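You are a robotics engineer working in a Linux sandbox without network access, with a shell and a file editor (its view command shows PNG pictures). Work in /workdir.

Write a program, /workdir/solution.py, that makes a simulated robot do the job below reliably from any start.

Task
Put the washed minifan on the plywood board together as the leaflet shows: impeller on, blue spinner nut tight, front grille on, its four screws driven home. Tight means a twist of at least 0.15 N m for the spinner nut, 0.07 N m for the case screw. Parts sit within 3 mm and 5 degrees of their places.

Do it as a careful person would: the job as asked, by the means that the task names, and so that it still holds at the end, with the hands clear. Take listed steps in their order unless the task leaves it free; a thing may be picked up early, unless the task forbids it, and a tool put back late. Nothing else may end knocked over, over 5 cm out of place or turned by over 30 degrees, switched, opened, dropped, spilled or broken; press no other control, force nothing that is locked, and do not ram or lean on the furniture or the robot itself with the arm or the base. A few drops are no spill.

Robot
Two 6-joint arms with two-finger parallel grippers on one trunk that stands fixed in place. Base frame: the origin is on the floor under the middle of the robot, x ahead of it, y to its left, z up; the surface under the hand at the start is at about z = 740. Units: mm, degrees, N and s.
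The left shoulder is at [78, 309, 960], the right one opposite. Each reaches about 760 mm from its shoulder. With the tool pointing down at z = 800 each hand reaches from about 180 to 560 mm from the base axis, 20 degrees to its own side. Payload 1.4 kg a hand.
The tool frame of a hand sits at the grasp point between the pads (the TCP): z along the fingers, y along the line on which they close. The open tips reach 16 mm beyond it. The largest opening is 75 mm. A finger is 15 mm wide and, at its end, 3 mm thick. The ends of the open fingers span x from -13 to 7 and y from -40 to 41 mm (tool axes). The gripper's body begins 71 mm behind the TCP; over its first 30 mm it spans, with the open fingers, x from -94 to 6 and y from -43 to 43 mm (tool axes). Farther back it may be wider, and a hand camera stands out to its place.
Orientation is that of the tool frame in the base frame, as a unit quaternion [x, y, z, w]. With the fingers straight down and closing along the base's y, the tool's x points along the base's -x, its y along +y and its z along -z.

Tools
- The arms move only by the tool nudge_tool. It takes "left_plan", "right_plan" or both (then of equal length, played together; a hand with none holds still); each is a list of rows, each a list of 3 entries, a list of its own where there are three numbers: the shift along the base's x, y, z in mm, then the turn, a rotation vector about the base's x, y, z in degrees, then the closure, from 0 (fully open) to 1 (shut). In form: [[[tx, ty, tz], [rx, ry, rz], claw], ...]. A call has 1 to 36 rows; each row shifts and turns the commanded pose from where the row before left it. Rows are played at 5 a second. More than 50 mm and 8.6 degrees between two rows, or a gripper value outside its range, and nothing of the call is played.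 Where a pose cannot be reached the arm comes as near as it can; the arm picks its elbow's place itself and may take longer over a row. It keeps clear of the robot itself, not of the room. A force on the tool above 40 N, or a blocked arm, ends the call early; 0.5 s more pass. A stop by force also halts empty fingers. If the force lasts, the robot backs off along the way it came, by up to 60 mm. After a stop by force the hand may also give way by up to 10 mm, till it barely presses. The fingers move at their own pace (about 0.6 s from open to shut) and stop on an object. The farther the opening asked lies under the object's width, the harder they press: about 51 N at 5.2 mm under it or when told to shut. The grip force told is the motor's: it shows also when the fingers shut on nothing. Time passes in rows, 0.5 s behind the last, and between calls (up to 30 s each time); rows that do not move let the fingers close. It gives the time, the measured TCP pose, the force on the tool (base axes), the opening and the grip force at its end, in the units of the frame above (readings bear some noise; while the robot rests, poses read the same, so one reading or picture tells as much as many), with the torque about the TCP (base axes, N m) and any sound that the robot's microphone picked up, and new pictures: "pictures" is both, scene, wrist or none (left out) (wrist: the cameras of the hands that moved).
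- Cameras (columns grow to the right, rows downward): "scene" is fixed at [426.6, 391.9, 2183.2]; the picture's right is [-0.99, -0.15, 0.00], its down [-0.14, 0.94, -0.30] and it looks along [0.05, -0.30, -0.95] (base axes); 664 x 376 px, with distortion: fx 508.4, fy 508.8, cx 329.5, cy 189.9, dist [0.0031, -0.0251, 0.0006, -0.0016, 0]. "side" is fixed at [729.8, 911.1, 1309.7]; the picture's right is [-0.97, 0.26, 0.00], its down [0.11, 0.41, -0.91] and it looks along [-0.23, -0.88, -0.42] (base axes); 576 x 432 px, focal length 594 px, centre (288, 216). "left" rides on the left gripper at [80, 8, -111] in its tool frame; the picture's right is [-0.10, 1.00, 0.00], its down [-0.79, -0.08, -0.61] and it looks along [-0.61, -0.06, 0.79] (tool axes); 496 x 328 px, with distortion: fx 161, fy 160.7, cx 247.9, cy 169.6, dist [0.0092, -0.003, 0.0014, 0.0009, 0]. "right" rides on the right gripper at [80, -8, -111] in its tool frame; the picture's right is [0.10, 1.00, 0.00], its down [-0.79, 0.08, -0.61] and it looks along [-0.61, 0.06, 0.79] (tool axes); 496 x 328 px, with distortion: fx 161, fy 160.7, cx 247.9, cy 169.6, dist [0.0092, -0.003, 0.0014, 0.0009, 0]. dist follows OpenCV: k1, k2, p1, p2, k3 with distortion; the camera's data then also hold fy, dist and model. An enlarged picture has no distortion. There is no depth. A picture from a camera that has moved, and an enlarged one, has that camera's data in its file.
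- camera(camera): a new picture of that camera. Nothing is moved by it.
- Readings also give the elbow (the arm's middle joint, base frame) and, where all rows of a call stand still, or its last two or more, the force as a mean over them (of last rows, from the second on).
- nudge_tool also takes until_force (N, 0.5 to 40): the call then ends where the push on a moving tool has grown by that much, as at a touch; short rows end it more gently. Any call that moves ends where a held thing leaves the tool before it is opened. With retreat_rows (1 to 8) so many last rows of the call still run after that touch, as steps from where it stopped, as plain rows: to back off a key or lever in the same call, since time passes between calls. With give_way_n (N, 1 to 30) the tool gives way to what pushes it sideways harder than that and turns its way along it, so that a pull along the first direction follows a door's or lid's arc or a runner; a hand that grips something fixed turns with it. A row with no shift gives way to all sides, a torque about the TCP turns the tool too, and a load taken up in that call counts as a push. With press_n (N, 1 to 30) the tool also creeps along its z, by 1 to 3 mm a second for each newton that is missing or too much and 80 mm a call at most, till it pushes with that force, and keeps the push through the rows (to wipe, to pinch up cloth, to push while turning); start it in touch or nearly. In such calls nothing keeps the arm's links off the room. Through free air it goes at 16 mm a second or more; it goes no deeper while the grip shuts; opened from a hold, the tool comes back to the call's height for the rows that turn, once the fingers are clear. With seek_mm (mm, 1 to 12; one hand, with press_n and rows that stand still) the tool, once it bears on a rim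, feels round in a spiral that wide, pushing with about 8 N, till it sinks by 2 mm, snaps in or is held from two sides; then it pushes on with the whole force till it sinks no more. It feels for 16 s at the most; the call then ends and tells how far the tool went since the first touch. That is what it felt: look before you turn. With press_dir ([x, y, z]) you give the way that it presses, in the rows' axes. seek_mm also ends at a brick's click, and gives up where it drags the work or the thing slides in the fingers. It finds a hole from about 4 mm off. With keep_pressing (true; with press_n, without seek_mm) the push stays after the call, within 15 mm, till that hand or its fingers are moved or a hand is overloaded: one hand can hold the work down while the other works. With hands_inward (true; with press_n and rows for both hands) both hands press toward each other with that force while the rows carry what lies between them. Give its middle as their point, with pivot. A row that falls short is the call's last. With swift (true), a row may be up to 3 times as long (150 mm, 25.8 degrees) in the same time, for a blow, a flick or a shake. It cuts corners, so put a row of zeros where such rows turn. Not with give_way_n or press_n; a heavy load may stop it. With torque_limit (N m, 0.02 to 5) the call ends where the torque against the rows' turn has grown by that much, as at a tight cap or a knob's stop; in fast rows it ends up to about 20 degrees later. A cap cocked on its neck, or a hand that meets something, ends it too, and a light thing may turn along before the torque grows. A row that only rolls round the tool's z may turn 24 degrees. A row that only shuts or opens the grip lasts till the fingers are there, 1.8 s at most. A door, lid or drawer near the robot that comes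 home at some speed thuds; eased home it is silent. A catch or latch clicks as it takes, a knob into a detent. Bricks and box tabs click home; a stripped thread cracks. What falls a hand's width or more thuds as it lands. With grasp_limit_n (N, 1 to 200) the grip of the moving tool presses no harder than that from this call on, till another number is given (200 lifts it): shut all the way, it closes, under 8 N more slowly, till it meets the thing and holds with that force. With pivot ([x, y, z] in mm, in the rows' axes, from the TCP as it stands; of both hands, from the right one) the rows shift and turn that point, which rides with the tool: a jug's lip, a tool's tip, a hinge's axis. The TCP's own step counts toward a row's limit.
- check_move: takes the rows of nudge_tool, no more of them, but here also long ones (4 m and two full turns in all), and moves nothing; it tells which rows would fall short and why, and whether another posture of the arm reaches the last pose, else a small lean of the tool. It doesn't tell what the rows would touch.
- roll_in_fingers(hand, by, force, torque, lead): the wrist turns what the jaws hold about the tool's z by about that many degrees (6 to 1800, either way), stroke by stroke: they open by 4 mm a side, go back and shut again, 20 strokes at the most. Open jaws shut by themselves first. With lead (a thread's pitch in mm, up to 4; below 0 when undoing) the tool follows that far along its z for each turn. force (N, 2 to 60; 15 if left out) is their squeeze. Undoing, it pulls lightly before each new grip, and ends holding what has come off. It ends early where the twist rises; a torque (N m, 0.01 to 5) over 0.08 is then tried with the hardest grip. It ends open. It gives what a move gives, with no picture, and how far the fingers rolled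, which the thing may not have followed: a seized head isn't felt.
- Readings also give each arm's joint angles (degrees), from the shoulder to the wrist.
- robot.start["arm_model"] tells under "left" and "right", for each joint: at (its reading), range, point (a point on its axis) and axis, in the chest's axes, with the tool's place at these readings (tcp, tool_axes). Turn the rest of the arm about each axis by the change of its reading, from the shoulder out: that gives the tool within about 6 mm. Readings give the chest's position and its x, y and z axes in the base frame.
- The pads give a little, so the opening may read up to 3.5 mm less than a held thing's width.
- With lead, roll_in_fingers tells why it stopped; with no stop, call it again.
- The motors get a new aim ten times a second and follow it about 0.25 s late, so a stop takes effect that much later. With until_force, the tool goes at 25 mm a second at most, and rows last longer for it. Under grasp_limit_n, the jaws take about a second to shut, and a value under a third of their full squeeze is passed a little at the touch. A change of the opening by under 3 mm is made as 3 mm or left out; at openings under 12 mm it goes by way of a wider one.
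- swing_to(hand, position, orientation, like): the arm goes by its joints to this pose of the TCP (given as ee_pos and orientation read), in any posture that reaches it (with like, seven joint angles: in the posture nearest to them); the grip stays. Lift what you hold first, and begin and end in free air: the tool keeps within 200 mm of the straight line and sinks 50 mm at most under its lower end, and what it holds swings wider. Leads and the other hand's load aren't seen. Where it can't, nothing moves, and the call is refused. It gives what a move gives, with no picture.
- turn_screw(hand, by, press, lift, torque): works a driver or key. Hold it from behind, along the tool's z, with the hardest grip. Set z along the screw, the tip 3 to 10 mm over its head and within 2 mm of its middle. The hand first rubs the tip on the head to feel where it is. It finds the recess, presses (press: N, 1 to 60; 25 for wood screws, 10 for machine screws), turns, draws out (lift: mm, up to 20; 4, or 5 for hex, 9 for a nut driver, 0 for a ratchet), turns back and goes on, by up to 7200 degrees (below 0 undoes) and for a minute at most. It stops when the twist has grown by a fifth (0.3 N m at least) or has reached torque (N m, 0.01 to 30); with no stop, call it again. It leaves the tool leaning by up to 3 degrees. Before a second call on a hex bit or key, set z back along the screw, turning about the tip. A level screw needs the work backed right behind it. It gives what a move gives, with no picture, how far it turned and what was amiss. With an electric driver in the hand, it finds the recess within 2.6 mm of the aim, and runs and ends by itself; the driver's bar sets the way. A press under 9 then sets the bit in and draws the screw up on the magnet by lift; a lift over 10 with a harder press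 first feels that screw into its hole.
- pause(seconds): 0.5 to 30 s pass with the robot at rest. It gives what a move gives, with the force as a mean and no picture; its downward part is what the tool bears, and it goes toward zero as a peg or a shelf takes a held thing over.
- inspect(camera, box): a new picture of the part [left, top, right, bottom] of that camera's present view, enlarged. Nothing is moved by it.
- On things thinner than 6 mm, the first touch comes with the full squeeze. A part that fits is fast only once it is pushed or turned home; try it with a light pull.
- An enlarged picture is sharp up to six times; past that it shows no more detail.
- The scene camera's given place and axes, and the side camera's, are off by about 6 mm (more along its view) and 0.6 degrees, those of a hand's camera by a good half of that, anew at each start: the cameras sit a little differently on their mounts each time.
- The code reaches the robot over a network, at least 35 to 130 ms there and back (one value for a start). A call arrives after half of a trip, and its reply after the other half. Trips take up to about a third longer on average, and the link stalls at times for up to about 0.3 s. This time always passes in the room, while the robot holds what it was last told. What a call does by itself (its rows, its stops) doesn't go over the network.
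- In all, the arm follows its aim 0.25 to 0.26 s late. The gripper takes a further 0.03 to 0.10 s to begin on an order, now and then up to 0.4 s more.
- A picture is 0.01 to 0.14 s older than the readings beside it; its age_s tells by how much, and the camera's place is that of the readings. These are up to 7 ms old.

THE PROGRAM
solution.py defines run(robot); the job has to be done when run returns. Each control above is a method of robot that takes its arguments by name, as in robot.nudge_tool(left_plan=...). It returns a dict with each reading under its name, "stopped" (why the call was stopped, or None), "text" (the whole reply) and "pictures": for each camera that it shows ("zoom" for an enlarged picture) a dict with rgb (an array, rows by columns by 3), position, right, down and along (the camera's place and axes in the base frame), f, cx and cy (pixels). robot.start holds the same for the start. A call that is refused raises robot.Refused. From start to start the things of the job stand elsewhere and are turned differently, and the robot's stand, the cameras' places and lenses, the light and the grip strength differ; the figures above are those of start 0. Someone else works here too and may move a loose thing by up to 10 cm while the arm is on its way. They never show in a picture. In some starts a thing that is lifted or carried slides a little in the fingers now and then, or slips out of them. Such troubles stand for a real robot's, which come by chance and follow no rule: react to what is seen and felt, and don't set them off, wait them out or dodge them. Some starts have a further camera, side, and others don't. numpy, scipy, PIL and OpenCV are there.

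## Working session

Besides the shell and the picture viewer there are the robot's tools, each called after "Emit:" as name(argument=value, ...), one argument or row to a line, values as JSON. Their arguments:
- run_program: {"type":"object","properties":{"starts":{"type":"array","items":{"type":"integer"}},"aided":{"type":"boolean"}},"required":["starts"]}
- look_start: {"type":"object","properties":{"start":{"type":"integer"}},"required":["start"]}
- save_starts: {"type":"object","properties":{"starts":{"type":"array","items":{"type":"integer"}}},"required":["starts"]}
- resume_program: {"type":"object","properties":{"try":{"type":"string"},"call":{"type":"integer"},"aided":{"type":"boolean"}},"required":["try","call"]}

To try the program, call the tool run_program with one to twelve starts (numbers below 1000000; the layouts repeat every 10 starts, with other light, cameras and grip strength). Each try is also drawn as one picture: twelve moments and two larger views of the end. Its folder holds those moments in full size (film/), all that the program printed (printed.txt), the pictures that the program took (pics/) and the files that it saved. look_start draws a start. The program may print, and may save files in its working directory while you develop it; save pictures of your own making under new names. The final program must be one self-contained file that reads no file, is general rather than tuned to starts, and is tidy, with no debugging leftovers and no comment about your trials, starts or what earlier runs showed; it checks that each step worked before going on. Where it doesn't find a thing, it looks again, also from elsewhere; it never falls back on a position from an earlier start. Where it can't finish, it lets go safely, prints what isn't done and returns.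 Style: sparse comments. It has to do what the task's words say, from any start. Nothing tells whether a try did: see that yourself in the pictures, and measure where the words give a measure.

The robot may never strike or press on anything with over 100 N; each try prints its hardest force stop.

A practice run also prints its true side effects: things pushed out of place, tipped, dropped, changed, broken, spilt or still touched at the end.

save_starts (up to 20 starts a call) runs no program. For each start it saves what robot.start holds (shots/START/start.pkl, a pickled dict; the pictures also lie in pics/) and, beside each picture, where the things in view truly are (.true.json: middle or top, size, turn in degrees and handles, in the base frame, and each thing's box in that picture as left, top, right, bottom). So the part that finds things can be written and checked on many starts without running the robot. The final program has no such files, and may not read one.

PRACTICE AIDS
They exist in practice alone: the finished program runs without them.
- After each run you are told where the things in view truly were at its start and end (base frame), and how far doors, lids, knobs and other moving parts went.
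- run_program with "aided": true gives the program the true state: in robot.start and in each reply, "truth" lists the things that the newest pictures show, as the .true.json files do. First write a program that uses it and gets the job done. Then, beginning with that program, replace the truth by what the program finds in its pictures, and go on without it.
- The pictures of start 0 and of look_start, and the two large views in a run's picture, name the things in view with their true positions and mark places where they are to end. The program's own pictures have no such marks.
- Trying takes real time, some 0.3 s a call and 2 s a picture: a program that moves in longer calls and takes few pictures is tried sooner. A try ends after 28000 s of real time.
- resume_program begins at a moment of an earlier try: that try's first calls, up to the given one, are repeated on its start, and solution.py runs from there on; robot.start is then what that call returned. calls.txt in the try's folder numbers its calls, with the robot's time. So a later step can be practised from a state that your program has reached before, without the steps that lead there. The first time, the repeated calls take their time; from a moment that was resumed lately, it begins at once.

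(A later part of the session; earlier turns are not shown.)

```bash
cd /workdir && cat src/f_loose.py src/g_fan.py
```

```text
# ---------------------------------------------------------------- loose things

class Part:
    """A loose thing.

    Its outline, the ball round it, the height and width of its grip and its outermost points; the patch
    that it makes in a picture, the end of the board where it lies, how it rests there and the turns to try.
    sure holds the scores from which a fit is believed where the part is expected and where it is sought;
    pad is the point of the tool that takes it when it lies.
    """

    def __init__(self, name, model, middle, radius, grip, width, hull,
                 patch=None, side=1, rest=np.eye(4), turns=(0,), sure=(0.52, 0.55), pad=None, opening=None):
        self.name, self.model, self.middle, self.radius, self.hull = name, model, middle * Z, radius, np.array(hull)
        self.grip, self.width, self.opening = grip * Z, width, opening or width + 24
        self.patch, self.side, self.rest, self.turns, self.sure, self.pad = patch, side, rest, turns, sure, pad


def circle(radius):
    return [radius * rot(Z * a)[:, 0] for a in range(0, 360, 30)]


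IMPELLER = Part("impeller", impeller, 22, 35, 18, 32, circle(70), (Ground.white, 8500, 10), sure=(0.6, 0.75))
NUT = Part("spinner nut", nut, 10, 25, 6.5, 27.5, [0 * Z], (Ground.blue, 800, 2), -1)
GRILLE = Part("grille", grille, 13, 140, 19, 42, circle(130), (Ground.yellow, 36000, 14), -1,
              shift(z=6.7), range(0, 90, 10), (0.5, 0.72))
DRIVER = Part("screwdriver", screwdriver, 102, 120, DRIVER_REACH, 34, [0 * Z, 100 * Z, 205 * Z], (Ground.black, 2100, 4), 1,
              pose((-157, 0, 7), rot(Y * 87.5)), (0, 180), (0.57, 0.6), (0, 0, 3))
STANDING_SCREW = Part("screw", screw_in_holder, 4.5, 18, 12.5, 9, [0 * Z], opening=22)
SET_SCREW = Part("screw", head_on_ear, SCREW, 10, 13.5, 9, [0 * Z], sure=(0.45, 0.52), opening=16)
UPRIGHT_SCREW = Part("screw", fallen_screw, 9.5, 20, 12.5, 9, [0 * Z], opening=20)
LYING_SCREW = Part("screw", fallen_screw, 9.5, 20, 16.2, 9, [0 * Z, SCREW * Z], (Ground.pale, 100, 14), 1,
                   pose((-10.8, 0, 2.4), rot(Y * 81.6)), (0, 180), (0.52, 0.57), (2.5, 0, 12.5), 20)
LOOKOUTS = (200, -20), (100, -130), (280, 60), (0, 100), (-150, -100), (-250, 60)


def look(hand, part, guess, doubt, tries=3, strict=False):
    """The part's pose as the hand sees it near the guess, or None."""
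    radius = part.radius + 2.5 * np.sqrt(doubt[0, 0])
    fit = Fit(hand.shot(at(guess, part.middle), radius), part.model, guess, doubt, tries)
    return fit.pose if fit.score > part.sure[strict] and fit.count > 25 else None


def patches(hand, part, spot):
    """Where round the spot the part may lie, and which way, in the board's frame. Places on the board come first."""
    mask, area, bridge = part.patch
    shot = hand.shot(spot, 160) if area < 500 else hand.shot()
    for centre, radius in zip([0 * Z, *HOLES], (102, 29, 29, 29, 29)):
        shot.hide(at(hand.board, [centre + p + z * Z for p in circle(radius) for z in (15, -40)]))
    ground = Ground(shot, hand.board, at(part.rest, part.middle)[2] - RIM_HEIGHT, 450, 280)
    found = []
    for point, way in list(ground.blobs(mask(ground), area, bridge))[:3]:
        lower = BOARD * (abs(point[:2]) > BOARD_SIZE / 2).any()
        x, y, _ = shot.on_plane(shot.pixel(at(hand.board, point)), hand.board, point[2] - lower)
        found.append(shift(x, y, -RIM_HEIGHT - lower) @ spin(way))
    return sorted(found, key=lambda T: -T[2, 3])


def search(hand, part, *forms):
    """Looks over the board and the table for the part, then from close by whether it is there in any of its forms."""
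    doubt = lambda form: carried(spread(*2 * [min(form.radius / 3, 12)], 2, 0.6, 0.6, 12 if len(form.turns) > 1 else 0.1), form.rest)
    for x, y in LOOKOUTS:
        spot = at(hand.board, (part.side * x, y, -RIM_HEIGHT))
        for place in patches(hand, part, spot) if look_from(hand, spot, 380, 5) else ():
            point = at(hand.board @ place, at(part.rest, part.middle) * Z)
            if not look_from(hand, point, 280, 5):
                continue
            shot = hand.shot(point, 1.2 * part.radius + 30)
            fits = [Fit(shot, form.model, hand.board @ place @ spin(a) @ form.rest, doubt(form), 9)
                    for form in (part, *forms) for a in form.turns]
            fit = max(fits, key=lambda fit: fit.score)
            if fit.score > part.sure[1] and fit.count > 30:
                return fit.pose
    raise Failed(f"the {part.name} was not found")


def least_lean(hand, points, swings=(0,)):
    """The most upright lean at which the hand reaches all the points at ease, also when swung round them."""
    reaches = lambda lean: all(hand.room(gripping(p, hand.toward(p) + a, lean), 24) > 4 for p in points for a in swings)
    return next((lean for lean in range(10, 48, 2) if reaches(lean)), 48)


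def comes_down(hand, grip):
    """Whether the hand can come down to the grip, with its fingertips off the pegs."""
    tips = at(inv(hand.board) @ grip, [(0, -11, 16), (0, 11, 16)])
    off_pegs = np.linalg.norm(tips[:, None] - HOLDERS + 12 * Z, axis=2).min() > 15
    return off_pegs and hand.clear(grip) and hand.can(shift(z=35) @ grip, grip)


def upright_grip(hand, part, seen, place, swings=(0,), least=0):
    """A way to take the standing part, as a function of its pose, with which it can be stood at the place."""
    point = at(seen, part.grip)
    least = max(least, least_lean(hand, [point + 35 * Z]), least_lean(hand, [place + part.grip + z * Z for z in (0, 30)], swings))
    for lean in range(least, 50, 7):
        for aside in sorted(range(-90, 91, 15), key=abs):
            yaw = hand.toward(point) + aside
            if off_trunk(gripping(point, yaw, lean)) > 35 and comes_down(hand, gripping(point, yaw, lean)):
                return lambda T: gripping(at(T, part.grip), yaw, lean)
    return None


def holds(hand, part):
    return abs(hand.gap + 1.5 - part.width) < 3.5


def take(hand, part, seen, grip, force=35):
    """Takes the part up from about where it was seen. True if it is then the hand's load."""
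    hand.travel(shift(z=35) @ grip(seen), gap=part.opening)
    closer = look(hand, part, seen, carried(spread(5, 5, 0.5 if part is SET_SCREW else 2.5, 0.5, 0.5, 1), part.rest))
    if closer is None and part not in (SET_SCREW, UPRIGHT_SCREW, LYING_SCREW):  # from here a stray screw may be hidden
        return False
    seen = seen if closer is None else closer
    hand.move(shift(z=20) @ grip(seen), pace=(7, 4))
    hand.lower(grip(seen))
    if norm(offset(hand.pose, grip(seen))[:3]) > 12:
        return False
    for _ in range(2):
        hand.settle(grip(seen), within=0.8)
        before, closer = grip(seen), look(hand, part, seen, carried(spread(1.5, 0.4), part.rest))
        seen = seen if closer is None else closer
        if norm(offset(before, grip(seen))[:3]) < 1.5:
            break
    held, source = inv(hand.pose) @ seen, inv(hand.board) @ seen
    held[1, 3] -= at(held, part.grip)[1]
    hand.move(gap=0, rest=1, grasp_limit_n=force)
    if holds(hand, part):
        hand.homes.setdefault(part.name, source)
        if not hand.move(shift(z=25) @ hand.pose, pace=(5, 4)) and holds(hand, part):
            hand.load = Load(hand, part, held, source)
            return True
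    hand.move(gap=part.opening, rest=1)
    return False


class Load:
    """A part in a hand, to be brought upright over a spot of the fan. Heights are those of its origin over that spot."""

    def __init__(self, hand, part, held, source, spot=0 * Z):
        self.hand, self.part, self.held, self.source = hand, part, held, source
        self.spot, self.frame, self.yaw = spot, hand.board, hand.toward(at(hand.board, spot))

    @property
    def hull(self):
        return at(self.held, self.part.hull)

    def goal(self, z, swing=0, aside=0 * Z):
        T = self.frame @ pose(self.spot + aside + z * Z)
        now = heading(np.cross((T @ inv(self.held))[:3, 1], Z))
        turn = self.yaw + swing - now
        return T @ spin(turn - wrap(turn, 90) if self.part is GRILLE else turn) @ inv(self.held)

    def place(self):
        return at(inv(self.frame) @ self.hand.pose, self.held[:3, 3]) - self.spot

    def swing(self):
        return wrap(heading(np.cross(self.hand.pose[:3, 1], Z)) - self.yaw)

    def ahead(self, swing):
        return rot(Z * (self.yaw + swing)) @ X @ self.frame[:3, :3]

    def sight_fan(self):
        seen = sight(self.hand)
        self.frame = self.hand.board if seen is None else seen

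    def in_hand(self):
        """Looks how the part sits in the fingers. False if it is not there."""
        for doubt, tries in ((spread(1, 1.5), 3), (spread(5, 5), 18)) if holds(self.hand, self.part) else ():
            seen = look(self.hand, self.part, self.hand.pose @ self.held, carried(doubt, pose(-self.part.grip)), tries)
            if seen is not None:
                self.held = inv(self.hand.pose) @ seen
                return True
        return False

    def set_on(self, hover, above, passed, seat, swing=0):
        """Lowers the part toward its seat till it has passed a height, anew where it catches. False if it does not."""
        hand, ahead = self.hand, self.ahead(swing)
        hand.travel(self.goal(hover, swing), -RIM_HEIGHT)
        swing = self.swing()
        for step in (0, 0, -1.5, 1.5, -3, 3):
            if not self.in_hand():
                break
            self.sight_fan()
            hand.settle(self.goal(above, swing, step * ahead), self.held[:3, 3])
            hand.move(self.goal(seat - 4, swing, step * ahead), pace=(2, 2), rest=1)
            if self.place()[2] > seat + 0.5:
                hand.move(*(self.goal(seat - 4, swing, step * ahead + p) for p in circle(2.5) + [0 * Z]), rest=1)
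            if self.place()[2] < passed:
                return holds(hand, self.part)
            hand.move(self.goal(hover, swing), pace=(5, 4))
        return False

    def draw_tight(self, turn, twist):
        """Turns on in small steps till the wrist feels the twist. False if the stroke ends before that."""
        last = 0
        for swing in np.arange(self.swing() - 1, -DRIVER_SWING, -5):
            turn(swing, rest=2)
            if last + self.hand.twist > 2 * twist:
                return True
            last = self.hand.twist
        return False

    def let_go(self):
        self.hand.release(self.part.opening)

    def laying(self, place):
        return place @ inv(self.held)

    def lay(self, place=None):
        """Lays the part down at a pose on the board, or where it was taken."""
        hand, place = self.hand, self.source if place is None else place
        goal = lambda z: hand.board @ shift(z=z) @ self.laying(place)
        if hand.gap > 2 and not hand.travel(goal(35), -RIM_HEIGHT):
            self.in_hand()
            hand.settle(goal(12), within=1)
            hand.lower(goal(-2))
        self.let_go()


def empty(hand):
    if hand.load:
        hand.load.lay()


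def lying_grip(part, turn, lean):
    """A grip on a lying part, as a function of its pose. With turn 180 its tip is on the camera's side."""
    return lambda T: pose(at(T, part.grip), leaning(heading(-T[:3, 2]) + turn, lean)) @ pose(np.negative(part.pad))


def free_places(hand, part, grip, near):
    """Poses in which the part lies free on the board and the grip reaches it, the least turned first."""
    places = [shift(x, y, -RIM_HEIGHT) @ spin(a) @ pose(-at(part.rest, part.middle) * X) @ part.rest
              for x in range(200, 280, 15) for y in range(-15, 61, 15) for a in range(0, 360, 10)]
    for place in sorted(places, key=lambda T: between(T[:3, 2], near[:3, 2]) + 0.2 * norm(T[:2, 3] - near[:2, 3])):
        p = at(place, np.linspace(part.hull[0], part.hull[-1], 12))[:, :2]
        free = (abs(p) < BOARD_SIZE / 2 - 5).all() and np.hypot(*p.T).min() > 140
        if free and np.linalg.norm(p[:, None] - HOLDERS[:, :2], axis=2).min() > 55:
            T = grip(hand.board @ place)
            easy = min(hand.room(T), hand.room(shift(z=35) @ T)) > 16 and all(hand.clear(pose(d) @ T) for d in circle(10))
            if easy and comes_down(hand, T):
                yield place


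def move_lying(hand, part, seen, places):
    """Moves a lying part to the first of the places to which a grip leads."""
    grips = [lying_grip(part, turn + slant, lean)
             for slant in ((0,) if part is DRIVER else (0, 30, -30)) for lean in (0, 20, -10, 35, -20, 45) for turn in (0, 180)]
    grips = sorted((grip for grip in grips if comes_down(hand, grip(seen))), key=lambda grip: off_trunk(grip(seen)) < 30)
    for place in places if grips else ():
        for grip in (grip for grip in grips if comes_down(hand, grip(hand.board @ place))):
            if take(hand, part, seen, grip):
                hand.load.lay(place)
            return
    raise Failed(f"the {part.name} lies out of reach")


def take_lying(hand, part, seen, grip):
    """Takes a lying part firmly by this grip, or else lays it handier for that. True if it is the hand's load."""
    if hand.room(grip(seen)) > 5 and comes_down(hand, grip(seen)):
        return take(hand, part, seen, grip, 200)
    move_lying(hand, part, seen, free_places(hand, part, grip, inv(hand.board) @ seen))
    return False


# ---------------------------------------------------------------- impeller, nut and grille

IMPELLER_SEAT, NUT_START, NUT_SEAT, NUT_PITCH, NUT_TWIST = -41, -5.5, -11, 1.0, 0.3


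def pick(hand, part, swings=(0,), seen=None):
    """Takes the part from where it was seen or is found, so that it can be put on the fan."""
    for _ in range(4):
        seen = search(hand, part) if seen is None else seen
        grip = upright_grip(hand, part, seen, hand.board[:3, 3], swings)
        if grip is None:
            raise Failed(f"the {part.name} lies out of reach")
        if take(hand, part, seen, grip):
            return hand.load
        seen = None
    raise Failed(f"the {part.name} could not be picked up")


def on_shaft(hand, part, seat):
    """The part's pose on the shaft, or None, and whether it is down on its seat."""
    for aside in (0, 30, -30):
        seated = inspect_fan(hand, (230, 25, aside)) @ shift(z=seat)
        seen = look(hand, part, seated, spread(0.4, 0.4, 6, 0.5, 0.5, 0.1), 6)
        if seen is not None and norm(offset(seated, seen)[:3]) < 4:
            return seen, True
    return seen, False


def put_impeller(hand):
    seen = None
    for _ in range(4):
        load, seen = pick(hand, IMPELLER, seen=seen), None
        if not load.set_on(25, 4, -6, -8):
            load.lay()
            continue
        hand.move(load.goal(IMPELLER_SEAT - 5), pace=(3, 2), rest=1)
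        load.let_go()
        seen, seated = on_shaft(hand, IMPELLER, IMPELLER_SEAT)
        if seated:
            return hand.park()
    raise Failed("the impeller does not go onto its shaft")


def arc(step, start, end, pose_at):
    return [pose_at(a) for a in np.linspace(start, end, int(np.ceil(abs(end - start) / step)) + 1)[1:]]


def run_nut_down(load):
    """Turns the nut on by quarter turns. True once it is tight."""
    hand, top = load.hand, min(load.place()[2], NUT_START + 1)
    for stroke in range(45):
        z = top - min(stroke * NUT_PITCH / 4, NUT_START - NUT_SEAT + 1)
        turn = lambda end, **how: hand.move(*arc(7.6, load.swing(), end, lambda a: load.goal(z - 3, a)), **how)
        if (turn(-45, torque_limit=0.15) or hand.twist > 0.15) and load.draw_tight(turn, NUT_TWIST):
            return True
        hand.move(load.goal(z - 0.5, load.swing()), gap=38, rest=1)
        hand.move(*arc(15, load.swing(), 45, lambda a: load.goal(z - 0.5, a)), pace=(50, 20), swift=True)
        hand.catch_up(0.4)
        hand.move(load.goal(z - 0.5, 45), gap=0, rest=1, grasp_limit_n=45)
        if not holds(hand, NUT):
            break
    return False


def put_nut(hand):
    calibrate(hand)
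    for _ in range(4):
        load = pick(hand, NUT, (-45, 45))
        if not load.set_on(12, 4, -3.5, NUT_START, 45):
            load.lay()
            continue
        hand.load = None
        try:
            tight = run_nut_down(load)
        finally:
            load.let_go()
        seen, seated = on_shaft(hand, NUT, NUT_SEAT)
        if tight and seated:
            return
        if seen is not None:
            raise Failed("the spinner nut does not come tight on the impeller")
    raise Failed("the spinner nut does not go onto the shaft")


def on_cage(hand):
    """The grille's pose on the cage, or None, and whether it sits there with its ears over the bosses."""
    for aside in (0, 30, -30):
        turns = sorted(range(-42, 48, 6), key=abs) if look_from(hand, hand.board[:3, 3], 270, 25, aside) else ()
        looks = (look(hand, GRILLE, hand.board @ spin(a), spread(4, 2), 18, strict=True) for a in turns)
        seen = next((T for T in looks if T is not None), None)
        if seen is not None and (abs(offset(hand.board, seen)) < (4, 4, 3.5, 1.5, 1.5, 1.5)).all():
            return seen, True
    return seen, False


def put_grille(hand, other):
    seen = None
    for _ in range(4):
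        load, seen = pick(hand, GRILLE, seen=seen), None
        if not load.set_on(32, 10, 3, 0):
            load.lay(hand.homes[GRILLE.name])
            inspect_fan(hand)
            continue
        load.let_go()
        seen, seated = on_cage(hand)
        if seated:
            hand.fan = other.fan = grille
            return hand.park()
    raise Failed("the grille does not sit on the cage")
```

```bash
cd /workdir && cat src/h_screws.py src/j_run.py
```

```text
# ---------------------------------------------------------------- the screws

HEAD_LOOSE, HEAD_HOME = 14.3, 10.0
FRONT_VIEWS = (400, 30, 30, 35), (400, 30, 20, 35), (400, 30, 40, 35)
SIDE_VIEWS = (420, 30, -40, 45), (440, 30, -30, 45), (420, 30, -50, 40)
LOW_VIEWS = (340, 40, -35, 40), (360, 40, -20, 35)


def crossing(rays, points, pull=0):
    """The point nearest to the lines through the points along the rays, if a weight may pull it toward zero."""
    across = [np.eye(3) - np.outer(ray, ray) for ray in rays]
    return np.linalg.solve(sum(across) + pull, sum(P @ p for P, p in zip(across, points)))


class Guided(Load):
    """A load whose tip is brought to one of the holes under the eye of the other hand."""

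    def __init__(self, hand, eye, part, hole, height):
        super().__init__(hand, part, hand.load.held, hand.load.source, hole + height * Z)
        self.eye, self.hole, self.seen = eye, hole, eye.board

    def tip(self):
        return inv(self.frame) @ self.hand.pose @ self.held

    def sight_from(self, views):
        """What sight_tip finds from the first of the views that shows the tip."""
        for view in views:
            if holds(self.hand, self.part) and look_from(self.eye, at(self.eye.board, self.hole + 40 * Z), *view):
                seen = sight(self.eye)
                self.seen = self.eye.board if seen is None else seen
                found = self.sight_tip()
                if found:
                    return found
        raise Failed(f"the {self.part.name}'s tip is not to be seen over the hole")

    def correct(self, rays, places, deviations, axis=None):
        """Takes in the lines on which the tip was seen, given how far off it may be ahead, aside and up. Returns how far it was."""
        ahead, tip = self.ahead(self.swing()), self.tip()
        pull = np.array([ahead, np.cross(Z, ahead), Z]).T * 0.6 / deviations
        way = crossing(rays, [place - self.place() for place in places], pull @ pull.T)
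        tilt = 0 * Z if axis is None else np.degrees(np.cross(tip[:3, 2], axis))
        self.held = inv(self.hand.pose) @ self.frame @ pose(tip[:3, 3] + way, rot(tilt) @ tip[:3, :3])
        return norm(way)


class Insertion(Guided):
    """A screw on its way into its hole."""

    def __init__(self, hand, eye, hole):
        super().__init__(hand, eye, UPRIGHT_SCREW, hole, HEAD_LOOSE - SCREW)
        along_pads = spin(heading(self.held[1, :3]) - 90)
        self.held, self.source = self.held @ along_pads, self.source @ along_pads
        self.ear = pose(hole, rot(Z * heading(hole)))

    def find_tip(self, hand, fan):
        """A hand's ray to the tip and the screw's pose, in the fan's frame as the ear under the screw gives it."""
        shot = hand.shot(at(fan @ self.tip(), 3 * Z), 21)
        shot.hide_gripper(fan @ inv(self.frame) @ self.hand.pose, self.hand.gap)
        tip = Fit(shot, screw_over_ear, fan @ self.tip(), carried(spread(3, 1.2, 2, 1, 6, 0.1), shift(z=-15)), 9)
        shot.hide(at(tip.pose, [p + z * Z for p in circle(3.2) for z in (0.5, SCREW)]))
        under = Fit(shot, ear, fan @ self.ear, spread(1.5, 0.1), 3)
        if tip.score < 0.6 or under.score < 0.55 or tip.count < 12:
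            return None
        tip, camera = (self.ear @ inv(under.pose) @ T for T in (tip.pose, shot.camera))
        return unit(tip[:3, 3] - camera[:3, 3]), tip

    def sight_tip(self):
        return self.find_tip(self.eye, self.seen)

    def hover(self, swing, watched):
        """Brings the tip over the hole. It comes from above each time, so that the joints lag as they will on the way in."""
        for _ in range(5):
            self.hand.move(*(self.goal(z, swing) for z in (20.5, 17.5, 15.5, 14.5)))
            if not watched:
                self.sight_fan()
            sights = [watched and self.sight_tip() or self.sight_from(LOW_VIEWS + SIDE_VIEWS), self.find_tip(self.hand, self.frame)]
            rays, tips = zip(*filter(None, sights))
            askew = between(tips[0][:3, 2], self.tip()[:3, 2]) > 6
            self.correct(rays, [T[:3, 3] - self.spot for T in tips], (4, 1.5, 3), tips[0][:3, 2] if askew else None)
            self.hand.catch_up(0.7)
            if norm(self.place()[:2]) < 0.7 and not askew:
                return
            watched = True

    def feel_in(self, swing):
        """Draws the tip to and fro across the hole under a light push."""
        star = [circle(3)[k] for k in (0, 6, 8, 2, 4, 10)] + [0 * Z]
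        pushed = [self.hand.pushing(self.goal(-1.5, swing, p), self.held[:3, 3], -3 * Z) for p in star]
        self.hand.move(*pushed, self.goal(-1.5, swing), pace=(3, 2), rest=1)

    def set_in(self):
        """True once the tip has sunk into the thread's mouth, past the top of the boss."""
        hand, swings = self.hand, sorted(range(-45, 76, 15), key=abs)
        swing = next((a for a in swings if comes_down(hand, self.goal(0, a))), None)
        if swing is None or hand.travel(self.goal(25, swing), -RIM_HEIGHT):
            return False
        for attempt, passed in enumerate((0.9, 1.0, 1.1, 1.3, 1.5)):
            self.hover(swing, attempt > 0)
            hand.move(self.goal(-2, swing), pace=(2, 2), rest=1)
            if self.place()[2] > 0:
                self.feel_in(swing)
            if self.place()[2] < passed:
                return holds(hand, self.part)
        return False


def farthest_first(hand, points):
    return sorted(map(tuple, points), key=lambda p: -norm(at(hand.board, p) - hand.base))


def take_standing(hand, part, seen, hole):
    grip = upright_grip(hand, part, seen, at(hand.board, hole), least=26)
    return grip is not None and take(hand, part, seen, grip, 200)


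def fetch_screw(hand, holders, hole):
    """Takes a screw from the next holder that has one, or else one that has fallen."""
    for holder in islice(holders, 2 * len(HOLDERS)):
        if take_standing(hand, STANDING_SCREW, hand.board @ pose(holder + (STANDING - SCREW) * Z), hole):
            return
    for _ in range(6):
        seen = search(hand, LYING_SCREW, UPRIGHT_SCREW)
        if seen[2, 2] > 0.7:
            take_standing(hand, UPRIGHT_SCREW, seen, hole)
        else:
            take_lying(hand, LYING_SCREW, seen, lying_grip(LYING_SCREW, 180, -18))
        if hand.load:
            return
    raise Failed("a fallen screw could not be picked up")


def stand_screw(hand, eye, hole):
    """Stands the held screw in the hole, or puts it back. True if it went in."""
    hand.load = Insertion(hand, eye, hole)
    try:
        went_in = hand.load.set_in()
    except Failed:
        went_in = False
    if went_in:
        hand.release(13.5)
    eye.park()
    if not went_in:
        hand.load.lay()
    return went_in


def find_heads(hand):
    """For each hole, where a head stands at it in the fan's frame, as seen from several sides, or None."""
    lines = {tuple(hole): [] for hole in HOLES}
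    for view, aside in enumerate((-40, 0, 40, 20, -20)):
        if view > 2 and min(map(len, lines.values())) > 1:
            break
        fan = inspect_fan(hand, (310, 25 if aside else 5, aside))
        for hole, found in lines.items():
            guess = fan @ pose(hole + (HEAD_LOOSE - SCREW) * Z)
            seen = look(hand, SET_SCREW, guess, spread(2.5, 2.5, 2, 0.5, 0.5, 0.1), 6, strict=True)
            if seen is not None:
                top, eye = at(inv(fan), [at(seen, SCREW * Z), at(hand.pose, hand.mount[:3, 3])])
                found.append((unit(top - eye), top))
    proud = lambda found: len(found) > 1 and crossing(*zip(*found))[2] > HEAD_HOME
    return {hole: np.mean(found, 0)[1] if proud(found) else None for hole, found in lines.items()}


def put_screw(hand, eye, hole, holders):
    for _ in range(4):
        fetch_screw(hand, holders, hole)
        if stand_screw(hand, eye, hole):
            return


def reset_screw(hand, eye, hole, top):
    """Takes a screw that has missed the thread, by where the top of its head is, and stands it in the hole anew."""
    if take_standing(hand, SET_SCREW, hand.board @ pose(top - SCREW * Z), hole):
        stand_screw(hand, eye, hole)


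def put_screws(hand, eye):
    inspect_fan(hand)
    holders, wrong = cycle(farthest_first(hand, HOLDERS)), dict.fromkeys(map(tuple, HOLES))
    for play in (2.6, 2.8, 3.0, 3.5):
        for hole in farthest_first(hand, wrong):
            with suppress(Failed):
                if wrong[hole] is None:
                    put_screw(hand, eye, np.array(hole), holders)
                else:
                    reset_screw(hand, eye, np.array(hole), wrong[hole])
            empty(hand)
        wrong = {hole: top for hole, top in find_heads(hand).items() if top is None or norm(top - hole - HEAD_LOOSE * Z) > play}
        if not wrong:
            return
    raise Failed(f"{len(wrong)} of the screws could not be stood in the holes")


# ---------------------------------------------------------------- the job

def restore_board(hand):
    """The screwdriver goes back first, unless its place is out of reach till the board is back."""
    with suppress(Failed):
        return_driver(hand)
    empty(hand)
    return_board(hand)


def run(robot):
    left, right = Hand(robot, "left"), Hand(robot, "right")
    work = [("board in reach", draw_board, left, right), ("impeller on", put_impeller, right),
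            ("spinner nut tight", put_nut, left), ("grille on", put_grille, left, right),
            ("screws in", put_screws, right, left), ("screws driven home", drive_screws, right, left)]
    clearing = [("left hand empty", empty, left), ("left hand clear", left.park), ("right hand empty", empty, right),
                ("board back", restore_board, right), ("screwdriver back", return_driver, right), ("right hand clear", right.park)]

    def succeeds(name, step, *hands):
        try:
            step(*hands)
        except (Failed, robot.Refused) as trouble:
            print(f"Not done: {name} ({trouble}).")
            return False
        print(f"Done: {name}.")
        return True

    while work and succeeds(*work.pop(0)):
        pass
    for name, *_ in work:
        print(f"Not done: {name}.")
    for step in clearing:
        succeeds(*step)
```

```bash
cd /workdir && cat src/i_drive.py
```

```text
# ---------------------------------------------------------------- driving
# The wrist cannot stand over the long driver, so the hand holds it from the side and swings round the screw.

HOVER, SCREW_PITCH, PUSH, SCREW_TWIST = 4.5, 0.7, 10, 0.22
STEPS = np.array([-45, -15, 15, 45])
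DRIVING_GRIP = lying_grip(DRIVER, 180, DRIVER_LEAN - 90)


class Drive(Guided):
    """The screwdriver at work on one screw. Heights are the tip's over the head."""

    def __init__(self, hand, eye, hole, height):
        super().__init__(hand, eye, DRIVER, hole, height)
        self.leads, self.top = np.full(len(STEPS), -0.5), self.spot.copy()

    def sight_tip(self):
        """From where the eye is: its ray, the top of the screw's head and the driver's pose, in the fan's frame."""
        shot = self.eye.shot(at(self.seen, self.hole + 60 * Z), 60)
        for wider in (1, 3):
            doubt = carried(wider ** 2 * spread(4, 4, 3, 2, 2, 0.1), shift(z=-DRIVER_REACH))
            tip = Fit(shot, driver_tip, self.seen @ self.tip(), doubt, 18 * wider)
            if tip.score > 0.58:
                break
        shot.hide(at(tip.pose, [p + z * Z for p in circle(3.5) for z in (2, 40)]))
        top = Fit(shot, head_on_ear, self.seen @ pose(self.spot - SCREW * Z), spread(1.5, 1.5, 2, 0.5, 0.5, 0.1), 6)
        if top.score < 0.48 or tip.score < 0.55:
            return None
        top, tip, camera = (inv(self.seen) @ T for T in (top.pose, tip.pose, shot.camera))
        return unit(tip[:3, 3] - camera[:3, 3]), at(top, SCREW * Z), tip

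    def aim(self):
        """Measures from two sides how the driver stands over the screw, and where the top of its head is."""
        rays, tops, tips = zip(self.sight_from(FRONT_VIEWS), self.sight_from(SIDE_VIEWS))
        axis = unit(np.cross(*(np.cross(ray, T[:3, 2]) for ray, T in zip(rays, tips))))
        self.correct(rays, [T[:3, 3] - top for T, top in zip(tips, tops)], 20, axis * np.sign(axis[2]))
        self.top = crossing(rays, tops)

    def shifted(self):
        """Whether the driver has swung or slid so far in the fingers that it needs a new grip."""
        return (abs(offset(DRIVER.rest, DRIVING_GRIP(DRIVER.rest) @ self.held)[:3]) > (25, 25, 13)).any()

    def laying(self, place):
        """The wrist leans no farther than it did to take the driver, and the board swings that back in the fingers."""
        T = DRIVING_GRIP(place)
        T = pose(at(place, DRIVER.grip) - at(T @ self.held, DRIVER.grip)) @ T
        return min(T, super().laying(place), key=lambda T: T[2, 2])

    def descent(self):
        return [self.goal(HOVER + z, 45) for z in (5, 2, 0.5, 0)]

    def hover(self):
        """Brings the tip over the recess: the arm tells its height, and one picture the rest. False if that won't do."""
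        for _ in range(4):
            ray, top, tip = self.sight_tip() or self.sight_from(SIDE_VIEWS)
            if self.correct([ray], [tip[:3, 3] - top], (2, 1, 0.3)) > 3.5:
                break
            self.hand.catch_up(0.6)
            if norm(self.place()[:2]) < 1.4:
                return True
            self.hand.move(self.goal(HOVER + 5, 45), *self.descent())
        return False

    def pressed(self, T, share):
        return self.hand.pushing(T, self.held[:3, 3], -share * PUSH * Z)

    def seated(self, swing, share=1.0):
        lead = np.interp(swing, STEPS, self.leads) * unit(self.ahead(swing) - Z)
        return self.pressed(self.goal(-3 * share, swing, share * lead), share)

    def ease(self):
        """Learns from the tipping moment in the fingers how far to lead the tip, so that it is pushed straight down."""
        tipping = self.hand.moment @ self.hand.pose[:3, 1] + 0.03
        self.leads = np.clip(self.leads - 3 * tipping * (STEPS < self.swing() + 25), -7, 4)

    def land(self):
        """Sets the tip into the recess and presses on it. Returns how high it then stands."""
        self.hand.move(self.goal(2, 45), self.goal(0, 45), *(self.seated(45, share) for share in (0.1, 0.4, 1)))
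        return self.place()[2]

    def turn(self, end, **how):
        self.hand.move(*arc(8, self.swing(), end, self.seated), pace=(30, 8.5), **how)
        self.ease()

    def stroke(self):
        """A quarter turn in steps. True if the screw has come tight."""
        self.ease()
        for end in STEPS[-2::-1]:
            self.turn(end)
            if self.hand.twist > 0.13:
                return self.draw_tight(self.turn, SCREW_TWIST)
        return False

    def lift(self, *onward):
        """Draws the tip out of the recess and swings back."""
        swing, place = self.swing(), self.place()
        out = self.pressed(self.goal(0, swing, place), 0.4), self.goal(2, swing, place), self.goal(5, swing, place * (X + Y))
        self.hand.move(*out, *arc(19, swing - 1, 45, lambda a: self.goal(12, a)), *onward, pace=(50, 20), swift=True)

    def strokes(self, count):
        """Turns the screw on for as long as the tip lands as deep as before. True once it is tight."""
        self.hand.catch_up(1)
        self.hand.move(self.goal(12, 45), *self.descent(), grasp_limit_n=200)
        lowest, highest = -6.5, 1
        for left in reversed(range(count)):
            if not self.hover():
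                break
            z = self.land()
            landed = lowest < z < highest
            tight = landed and self.stroke()
            self.spot[2] = max(self.spot[2] - landed * SCREW_PITCH / 4, HEAD_HOME)
            if tight or not landed or not left:
                self.lift()
                return tight
            lowest, highest = z - 1.8, z + 1.3
            self.lift(*self.descent())
        self.hand.move(self.goal(12, 45))
        return False

    def idles(self):
        """Whether the screw has been turned and turned without going down."""
        return self.spot[2] <= HEAD_HOME and self.top[2] > HEAD_LOOSE - 0.5

    def run_down(self):
        """Drives the screw, with the driver measured anew every few strokes. True once it is tight and home."""
        self.hand.travel(self.goal(18, 45), -RIM_HEIGHT)
        self.aim()
        tight = 0
        for _ in range(14):
            tight = tight + 1 if self.strokes(8) else 0
            self.aim()
            if tight and self.top[2] < HEAD_HOME + 1.4 * tight:
                return True
            if tight > 1 or self.shifted() or self.idles():
                break
        return False


def fetch_driver(hand):
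    if not any(take_lying(hand, DRIVER, search(hand, DRIVER), DRIVING_GRIP) for _ in range(6)):
        raise Failed("the screwdriver could not be picked up")


def drive_screw(hand, eye, hole):
    """Drives one screw, with a new grip on the driver where the old one fails. A screw that does not bite is set anew."""
    height = HEAD_LOOSE
    for _ in range(7):
        if not hand.load:
            fetch_driver(hand)
        hand.load = drive = Drive(hand, eye, hole, height)
        with suppress(Failed):
            if drive.run_down():
                return eye.park()
        eye.park()
        drive.lay()
        height = drive.spot[2]
        if drive.idles():
            height = HEAD_LOOSE
            reset_screw(hand, eye, hole, drive.top)
    raise Failed("a screw does not go home")


def drive_screws(hand, eye):
    for hole in HOLES[[2, 0, 3, 1]]:
        drive_screw(hand, eye, hole)


def return_driver(hand):
    """Lays the screwdriver where it was first taken from."""
    home = hand.homes.get(DRIVER.name)
    for _ in range(4):
        if home is None:
            return
        seen = search(hand, DRIVER)
        miss = inv(hand.board @ home) @ seen
        if norm(at(miss, DRIVER.middle) - DRIVER.middle) < 18 and between(miss[:3, 2], Z) < 12:
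            return
        move_lying(hand, DRIVER, seen, [home])
    raise Failed("the screwdriver is not back in its place")
```

```bash
cd /workdir && cat dev/hooks.py && cat dev/e33.py && cat dev/mock.py
```

```text
# ======== development only
import pickle, time, sys
np.set_printoptions(precision=2, suppress=True, linewidth=190)
_log = None; _n = [0]; _t0 = time.time()
def log(*a):
    global _log
    _log = _log or open('log.txt', 'w')
    print(*a, file=_log, flush=True)
class Spy:
    def __init__(s, r): s.r = r; s.n = 0; s.last = r.start
    def __getattr__(s, k):
        f = getattr(s.r, k)
        if not callable(f) or k == 'Refused': return f
        def g(**kw):
            o = f(**kw); s.n += 1; s.last = o
            if k == 'check_move' and 'fall short' in o['text']: log('   check', s.n, len(list(kw.values())[0]), o['text'][:170].replace('\n', ' '))
            return o
        return g
def truth(o):
    th = {}
    for t in o.get('truth', []): th.setdefault(t['name'], []).append(t)
    return th
_move = Hand.move
def _lmove(s, *a, **k):
    r = _move(s, *a, **k); o = s.reply; b = inv(s.board) @ s.pose
    log('#%d %s t%.1f %s at' % (s.robot.n, sys._getframe(1).f_code.co_name, o['time'], s.side[0]), b[:3, 3], 'err', s.reading[:3, 3] - s.aim[:3, 3], rotvec(s.reading @ inv(s.aim)),
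        'F', s.force, 'M', o[s.side + '_moment'], 'gap', s.gap, o[s.side + '_grasp_force'], r or '', note(o))
    return r
Hand.move = _lmove
_fit = Fit.__init__
def _lfit(s, shot, model, guess, doubt, tries=4):
    t = time.time(); _fit(s, shot, model, guess, doubt, tries); _n[0] += 1
    name = 'f%03d_%s' % (_n[0], model.__name__.strip('<>'))
    log('   ', name, 'score %.2f n %d' % (s.score, s.count), 'off', offset(guess, s.pose), '%.1fs' % (time.time() - t))
    pickle.dump(dict(rgb=cv2.imencode('.png', shot.rgb.astype(np.uint8))[1], free=cv2.imencode('.png', shot.free)[1], f=shot.f, centre=shot.centre, camera=shot.camera, guess=guess, doubt=doubt, tries=tries,
                     pose=s.pose, score=s.score, information=s.information, meta=getattr(shot, 'meta', None), model=model.__name__, pixel=Edges(shot, model, s.pose).pixel), open(name + '.pkl', 'wb'))
Fit.__init__ = _lfit
def keep(shot, name):
    pickle.dump(dict(rgb=cv2.imencode('.png', shot.rgb.astype(np.uint8))[1], free=cv2.imencode('.png', shot.free)[1], f=shot.f, centre=shot.centre, camera=shot.camera, meta=getattr(shot, 'meta', None)), open(name + '.pkl', 'wb'))
def true_board(o):
    t = truth(o).get('fan board'); return t and (t[0]['centre'], t[0]['yaw'])
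def note(o):
    return ' | '.join(l for l in o['text'].split('\n') if not l.startswith(('left_', 'right_', 'time:', 'chest', 'truth', 'left joints', 'right joints')) and l.strip())[:330]
import base64, zlib
def checkpoint(robot, name, hands, **more):
    st = {h.side: {k: v for k, v in h.__dict__.items() if k not in ('robot', 'reply', 'wide', 'claw_')} for h in hands}
    for h in hands: st[h.side]['wide'] = (h.wide.f, h.wide.centre, h.wide.free.shape)
    pickle.dump(dict(call=robot.n, hands=st, more=more), open('ck_%s.pkl' % name, 'wb')); log('CHECKPOINT', name, robot.n)
def restore(robot):
    d = pickle.loads(base64.b64decode(STATE)); hs = []; robot.n = d['call']
    for side in ('left', 'right'):
        h = Hand.__new__(Hand); h.__dict__.update(d['hands'][side]); h.robot = robot; f, c, sh = h.wide
        h.wide = Shot(dict(rgb=np.zeros(sh + (3,)), f=f, cx=c[0], cy=c[1]), np.eye(4)); h.reply = robot.start; hs.append(h)
    return hs[0], hs[1], d['more']
def tell(robot, *names):
    for t in robot.last.get('truth', []):
        if t['name'] in names: log('      TRUE', t['name'], t['centre'], t['yaw'], t['tilt'], t['foot_top_z'])
def snap(hand, name, point, radius):
    s = hand.shot(point, radius); keep(s, name); return s
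_shot = Hand.shot
def _lshot(s, *a, **k):
    r = _shot(s, *a, **k); o = s.robot.last; z = o['pictures']['zoom']
    r.meta = dict(side=s.side, base=s.base, joints=s.joints, bias=s.bias, mount=s.mount, board=s.board, gap=s.gap, aim=s.aim, q7=s.reply[s.side + '_joint angles'], nominal=Shot(z).camera, hand=s.pose)
    return r
Hand.shot = _lshot
def which(robot):
    return {(427, 392, 2183): 0, (-199, 170, 1553): 1, (663, -369, 1670): 2, (495, -937, 1241): 3, (-372, 214, 1212): 4, (483, 953, 1227): 5, (186, 120, 1801): 6, (109, -720, 1111): 7, (-183, 270, 1545): 8, (190, -966, 1233): 9, (894, 807, 1130): 10, (702, 894, 1215): 11, (316, 79, 1820): 12, (515, -924, 1279): 13, (636, 1013, 1180): 14, (-556, -30, 1401): 15, (118, -960, 1170): 16, (244, -753, 1199): 17, (-376, 247, 1176): 18, (355, -676, 1396): 19}.get(tuple(round(x) for x in robot.start['pictures']['scene']['position']), -1)
_run = run
DROPS = {}
_travel = Hand.travel
def _dtravel(s, goal, height=80, gap=None):
    if s.robot.last.get('time', 0) > LIMIT[0]: LIMIT[0] += 200; raise Failed('time')
    if s.load and DROPS.get(s.load.part.name):
        k = DROPS[s.load.part.name].pop(0)
        if k is not None:
            r = s.route(goal, height); s.move(*r[:max(int(len(r) * k), 1)]); s.move(gap=s.load.part.opening, rest=2); s.move(gap=0, rest=3)
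            snap(s, 'drop_%d' % s.robot.n, None, 0); log('>> DROPPED', s.load.part.name, at(inv(s.board), s.pose[:3, 3]), tr(TRUE[s.load.part.name]))
            return 'left the tool'
    return _travel(s, goal, height, gap)
Hand.travel = _dtravel
_ground = Ground.__init__
def _kground(s, shot, frame, z, *a):
    _ground(s, shot, frame, z, *a); _n[0] += 1; keep(shot, 'g%03d_%d' % (_n[0], z))
Ground.__init__ = _kground
LIMIT = [760]
def run(robot):
    global drive_screws
    robot = Spy(robot); rng = np.random.default_rng(int(abs(sum(robot.start['pictures']['scene']['position'])) * 10))
    def drive_screws(hand, eye):
        fetch_driver(hand); s = hand.load = Drive(hand, eye, HOLES[2]); hand.travel(s.goal(18, 45), -RIM_HEIGHT); s.aim(); eye.park()
    if rng.random() < .5: DROPS['screw'] = int(rng.integers(4)) * [None] + [rng.random() * .35]
    log('START', DROPS)
    _run(robot)
import sys,glob,pickle,json,time,traceback
for f in sorted(glob.glob('/workdir/src/*.py')): exec(compile(open(f).read(),f,'exec'))
np.set_printoptions(precision=1,suppress=True,linewidth=170)
class Refused(Exception): pass
class Thing:
    def __init__(s,part,T): s.part,s.T,s.hand,s.on,s.turns=part,T,None,None,0
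class World:
    Refused=Refused
    def __init__(w,n,slip=0,catch=0,blind=0,seed=0,verbose=False):
        w.start=pickle.load(open(f'/workdir/shots/{n}/start.pkl','rb')); w.rng=np.random.default_rng(seed); w.slip,w.catch,w.blind,w.v=slip,catch,blind,verbose
        th={}
        for f in glob.glob(f'/workdir/shots/{n}/pics/*.true.json'):
            for t in json.load(open(f))['things']: th[t['name']]=t
        c=th['cross screwdriver']; w.board=pose((*c['centre'][:2],841),rot(Z*(c['yaw']-90)))@shift(-325,11); w.board0=w.board
        loc=lambda name:at(inv(w.board),th[name]['centre'])*(1,1,0)-87*Z
        w.things=[Thing(IMPELLER,pose(loc('fan impeller'))),Thing(NUT,pose(loc('spinner nut'))),Thing(GRILLE,pose(loc('front grille'))@GRILLE.rest),
                  Thing(DRIVER,pose(loc('cross screwdriver')-55*Y)@spin(-90)@DRIVER.rest)]+[Thing(UPRIGHT_SCREW,pose(h+(STANDING-SCREW)*Z)) for h in HOLDERS]
        w.imp,w.nut,w.gr,w.dr=w.things[:4]; w.screws=w.things[4:]; w.dr0=w.board@w.dr.T
        for s in w.screws: s.on='holder'
        w.T,w.gap,w.base,w.mount,w.held,w.twist={},{},{},{},{},{}
        for s in('left','right'):
            h=Hand(w,s); w.T[s],w.gap[s],w.base[s],w.mount[s],w.held[s],w.twist[s]=h.reading,75,h.base,h.mount,None,0
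        w.t=0; w.calls=0; w.pics=0; w.caught=False
    def where(w,t): return w.T[t.hand]@t.T if t.hand else w.board@t.T
    def reply(w,stopped=None,text=''):
        o=dict(stopped=stopped,text=text,time=w.t); w.calls+=1; w.t+=.1
        for s in w.T: o.update({s+'_ee_pos':w.T[s][:3,3].tolist(),s+'_orientation':Rotation.from_matrix(w.T[s][:3,:3]).as_quat().tolist(),s+'_finger_gap':w.gap[s],s+'_ft_force':[0,0,0],s+'_moment':[0,0,w.twist[s]],s+'_grasp_force':0,s+'_joint angles':[0]*7})
        return o
    def short(w,s,T):
        q=inverse(w.base[s],T)
        if norm(offset(forward(w.base[s],q),T))>1.5 or (q<LOWEST-2).any() or (q>HIGHEST+2).any(): return 'limit %s'%q
        p=at(T,HAND_HULL)
        if off_trunk(T)<22 or ((p[:,0]<110)&(abs(p[:,1])<420)&(p[:,2]<1040)).any(): return 'trunk %s'%p[p[:,0].argmin()]
    def check_move(w,**k):
        (name,rows),=k.items(); s=name[:-5]; T=w.T[s]; assert 1<=len(rows)<=36
        if sum(norm(r[0]) for r in rows)>4000 or sum(norm(r[1]) for r in rows)>720: raise Refused('long')
        for a,b,c in rows:
            T=pose(T[:3,3]+a,rot(b)@T[:3,:3])
            if w.short(s,T): return w.reply(text='fall short')
        return w.reply()
    def say(w,*a):
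        if w.v: print('  t%.0f'%w.t,*a)
    def drop(w,s,fell=False):
        t=w.held[s]; w.held[s]=None; w.twist[s]=0
        if t=='peg': return
        T=inv(w.board)@w.where(t); t.hand=None; p=T[:3,3]; yaw=heading(T[:3,0])
        if t in(w.imp,w.nut,w.gr) and norm(p[:2])<4 and not fell:
            t.on='fan'; t.T=shift(z={w.imp:IMPELLER_SEAT,w.nut:max(NUT_START-t.turns,NUT_SEAT),w.gr:0}[t])@spin(yaw)
        elif t in w.screws and not fell and T[2,2]>.95 and np.linalg.norm((HOLES-p)[:,:2],axis=1).min()<3:
            t.on='hole'; t.T=pose(HOLES[np.linalg.norm((HOLES-p)[:,:2],axis=1).argmin()]+(HEAD_LOOSE-SCREW)*Z)
            if w.rng.random()<w.catch/2: t.T=shift(4,1,4)@t.T
        elif t in w.screws and not fell and T[2,2]>.95 and np.linalg.norm((HOLDERS-p)[:,:2],axis=1).min()<3: t.on='holder'; t.T=pose(p*(1,1,0)+(STANDING-70-SCREW)*Z)
        else:
            part=(LYING_SCREW if (w.rng.random()<.7 if fell else T[2,2]<.9) else UPRIGHT_SCREW) if t in w.screws else t.part; t.on=None; m=at(T,part.middle)
            if fell:
                m=m+w.rng.normal(0,15,3); m[:2]=unit(m[:2])*max(norm(m[:2]),215 if t is w.gr else 135 if t in w.screws else 180)
            if len(part.turns)==2: yaw=w.rng.uniform(0,360) if fell else heading(T[:3,2])
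            if not fell and abs(m[2]+87-at(part.rest,part.middle)[2])>6: print('   !! released in the air',part.name,m)
            t.T=pose((m[0],m[1],-87-14*(abs(m[:2])>BOARD_SIZE/2).any()))@spin(yaw)@pose(-at(part.rest,part.middle)*X)@part.rest
        w.say('fell' if fell else 'released',t.part.name,t.on,t.T[:3,3])
    def nudge_tool(w,swift=False,torque_limit=None,grasp_limit_n=None,**k):
        (name,rows),=k.items(); s=name[:-5]; json.dumps(rows,allow_nan=False); assert 1<=len(rows)<=36
        for a,b,c in rows:
            if norm(a)>50*(1+2*swift) or norm(b)>8.6*(1+2*swift) or not 0<=c<=1: traceback.print_stack(limit=5); raise Refused('row %s'%[a,b,c])
        w.t+=.5; tw0=w.twist[s]
        for a,b,c in rows:
            w.t+=.2; old=w.T[s]; cmd=getattr(w,'cmd'+s,old); cmd=pose(cmd[:3,3]+a,rot(b)@cmd[:3,:3]); why=w.short(s,cmd)
            if why:
                print('   !! short',s,why,[f.name for f in traceback.extract_stack()[-7:-2]]); setattr(w,'cmd'+s,old); return w.reply(text='out of reach')
            setattr(w,'cmd'+s,cmd); w.T[s]=cmd; t=w.held[s]
            o='left' if s=='right' else 'right'; d=np.linalg.norm(at(cmd,np.vstack([HAND_HULL,[0,0,15]]))[:,None]-at(w.T[o],np.vstack([HAND_HULL,[0,0,15]])),axis=2).min()
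            if d<50: print('   !! hands near',int(d),[f.name for f in traceback.extract_stack()[-7:-2]])
            if t=='peg': w.board=w.board@drawn((cmd[:3,3]-old[:3,3])@w.board[:3,:3]*(X+Y))
            elif t:
                p=at(inv(w.board),w.where(t)[:3,3]); floor=-1e3; sc=None
                if t is w.dr:
                    for x in w.screws:
                        if norm((x.T[:3,3]-p)[:2])<(8 if getattr(w,'inrec',0) else 3): sc=x; floor=x.T[2,3]+SCREW-1.5
                elif t in w.screws:
                    if np.linalg.norm((HOLES-p)[:,:2],axis=1).min()<8: floor=HEAD_LOOSE-SCREW+8*w.caught
                elif norm(p[:2])<8: floor={w.imp:IMPELLER_SEAT+39*w.caught,w.nut:max(NUT_START-t.turns,NUT_SEAT)+4*w.caught,w.gr:5*w.caught}[t]
                touch=p[2]<floor; w.inrec=touch
                if touch: w.T[s]=shift(z=floor-p[2])@cmd
                if touch and sc: w.T[s]=pose(w.board[:3,:3]@((sc.T[:3,3]-p)*(X+Y)))@w.T[s]
                if p[2]>floor+6: w.caught=w.rng.random()<w.catch and t.on!='fan'
                x=sc if sc else t if t is w.nut else None; w.twist[s]=0
                if touch and x:
                    x.turns-=b[2]/360; full=5.5 if x is w.nut else 4.3/.7; w.twist[s]=min(max(x.turns-full,0)*360*.01,.5)
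                    if sc: sc.T[2,3]=max(HEAD_LOOSE-.7*x.turns,HEAD_HOME)-SCREW
                    if torque_limit and w.twist[s]-tw0>torque_limit: setattr(w,'cmd'+s,w.T[s]); return w.reply('torque')
                if not touch and t.fall is not None and norm(a)>4 and p[2]>-70:
                    t.fall-=1
                    if t.fall<0: w.drop(s,True); w.gap[s]=0; return w.reply('what it held has left the tool')
            want=75*(1-c)
            if t:
                if want>w.gap[s]+1: w.drop(s); w.gap[s]=want
            else:
                if want<w.gap[s]-1:
                    q=at(inv(cmd)@w.board,PEG-6*Z)
                    if norm(q-(0,0,10))<10 and want<17: w.held[s]='peg'; want=17
                    for x in w.things:
                        q=at(inv(cmd)@w.where(x),x.part.grip)
                        if not x.hand and abs(q[1])<5 and norm(q-(0,0,10))<12 and want<x.part.width<w.gap[s]:
                            x.T=inv(cmd)@w.where(x); x.hand=s; w.held[s]=x; want=x.part.width-1.5; w.caught=False
                            x.fall=w.rng.integers(2,25) if w.rng.random()<w.slip and x.on!='fan' else None
                            if x.on!='fan': w.say('grasped',x.part.name,q)
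                w.gap[s]=want
        return w.reply()
    def inspect(w,camera,box):
        P=w.start['pictures'][camera]; C=w.T[camera]@w.mount[camera]; w.pics+=1; w.t+=.25
        assert 0<=box[0]<box[2]<=496 and 0<=box[1]<box[3]<=328,box
        k=496/(box[2]-box[0]); im=np.zeros((int((box[3]-box[1])*k),496,3),np.uint8); im[:]=(190,150,100)
        d=dict(rgb=im,position=C[:3,3],right=C[:3,0],down=C[:3,1],along=C[:3,2],f=P['f']*k,cx=(P['cx']-box[0])*k,cy=(P['cy']-box[1])*k); sh=Shot(d)
        def paint(T,r,z0,z1,col):
            p=at(T,[q+z*Z for q in circle(r) for z in(z0,z1)])
            if sh.local(p)[:,2].min()>10: cv2.fillConvexPoly(im,cv2.convexHull(np.clip(sh.pixel(p),-3e3,3e3).astype(np.int32)),col)
        paint(w.board,90,-50,0,(220,200,30)); paint(w.where(w.gr),105,5,15,(220,200,30)); paint(w.where(w.imp),52,15,25,(220,220,220)); paint(w.where(w.nut),14,0,19,(20,60,200)); paint(w.where(w.dr),16,127,190,(30,30,30))
        for s in w.screws: paint(w.where(s),3.2,0,18,(150,150,150))
        o=w.reply(); o['pictures']=dict(zoom=d); return o
Hand.pushing=lambda s,T,p,f:pose(f/3)@T
class Fit:
    def __init__(s,shot,model,guess,doubt,tries=4):
        assert doubt.shape==(6,6) and np.isfinite(doubt).all(); w=W
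        c={cage:[w.board] if w.gr.on!='fan' else [],holders:[w.board],open_fingers:[guess],grille:[w.where(w.gr)],impeller:[w.where(w.imp)],nut:[w.where(w.nut)],driver_tip:[w.where(w.dr)],screwdriver:[w.where(w.dr)],
           head_on_ear:[w.where(x) for x in w.screws if x.on=='hole'],fallen_screw:[w.where(x) for x in w.screws],screw_over_ear:[w.where(x) for x in w.screws],ear:[w.board@pose(h,rot(Z*heading(h))) for h in HOLES],screw_in_holder:[w.where(x) for x in w.screws if x.on=='holder']}[model]
        s.pose,s.score,s.count,s.information=guess,.2,len(Edges(shot,model,guess).points),np.linalg.inv(spread(.5,.2))
        for T in c:
            a=offset(T,guess)[5]
            if model in(cage,grille): T=T@spin(a-wrap(a,90))
            elif model not in (holders,ear):
                for _ in range(3): T=T@spin(offset(T,guess)[5])
            x=offset(guess,T)
            if x@np.linalg.inv(doubt+spread(.5,.5))@x<20 and w.rng.random()>=w.blind:
                s.pose,s.count=T,len(Edges(shot,model,T).points); s.score=.9 if s.count>8 else 0
        if s.score<.5 or s.count<30: w.say('fit',model.__name__,s.score,s.count)
if __name__=='__main__':
    kw=eval('dict(%s)'%(sys.argv[2] if len(sys.argv)>2 else ''))
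    for n in eval(sys.argv[1]):
        t0=time.time(); print('== start',n); W=World(n%20,**dict(dict(seed=n),**kw)); _p=print
        def print(*a): _p('t%.0f'%W.t,*a) if not str(a[0]).startswith('Done') else _p('%s %.0f;'%(a[0][6:-1],W.t),end=' ')
        try: run(W)
        except Exception: traceback.print_exc()
        print=_p
        print('\n  sim %.0f s, %d calls, %d pics, cpu %.0f'%(W.t,W.calls,W.pics,time.time()-t0),'board',offset(W.board0,W.board),'driver',at(inv(W.dr0)@W.where(W.dr),DRIVER.middle)-DRIVER.middle,[round(float(t.T[2,3]),1) for t in W.things],flush=True)
```

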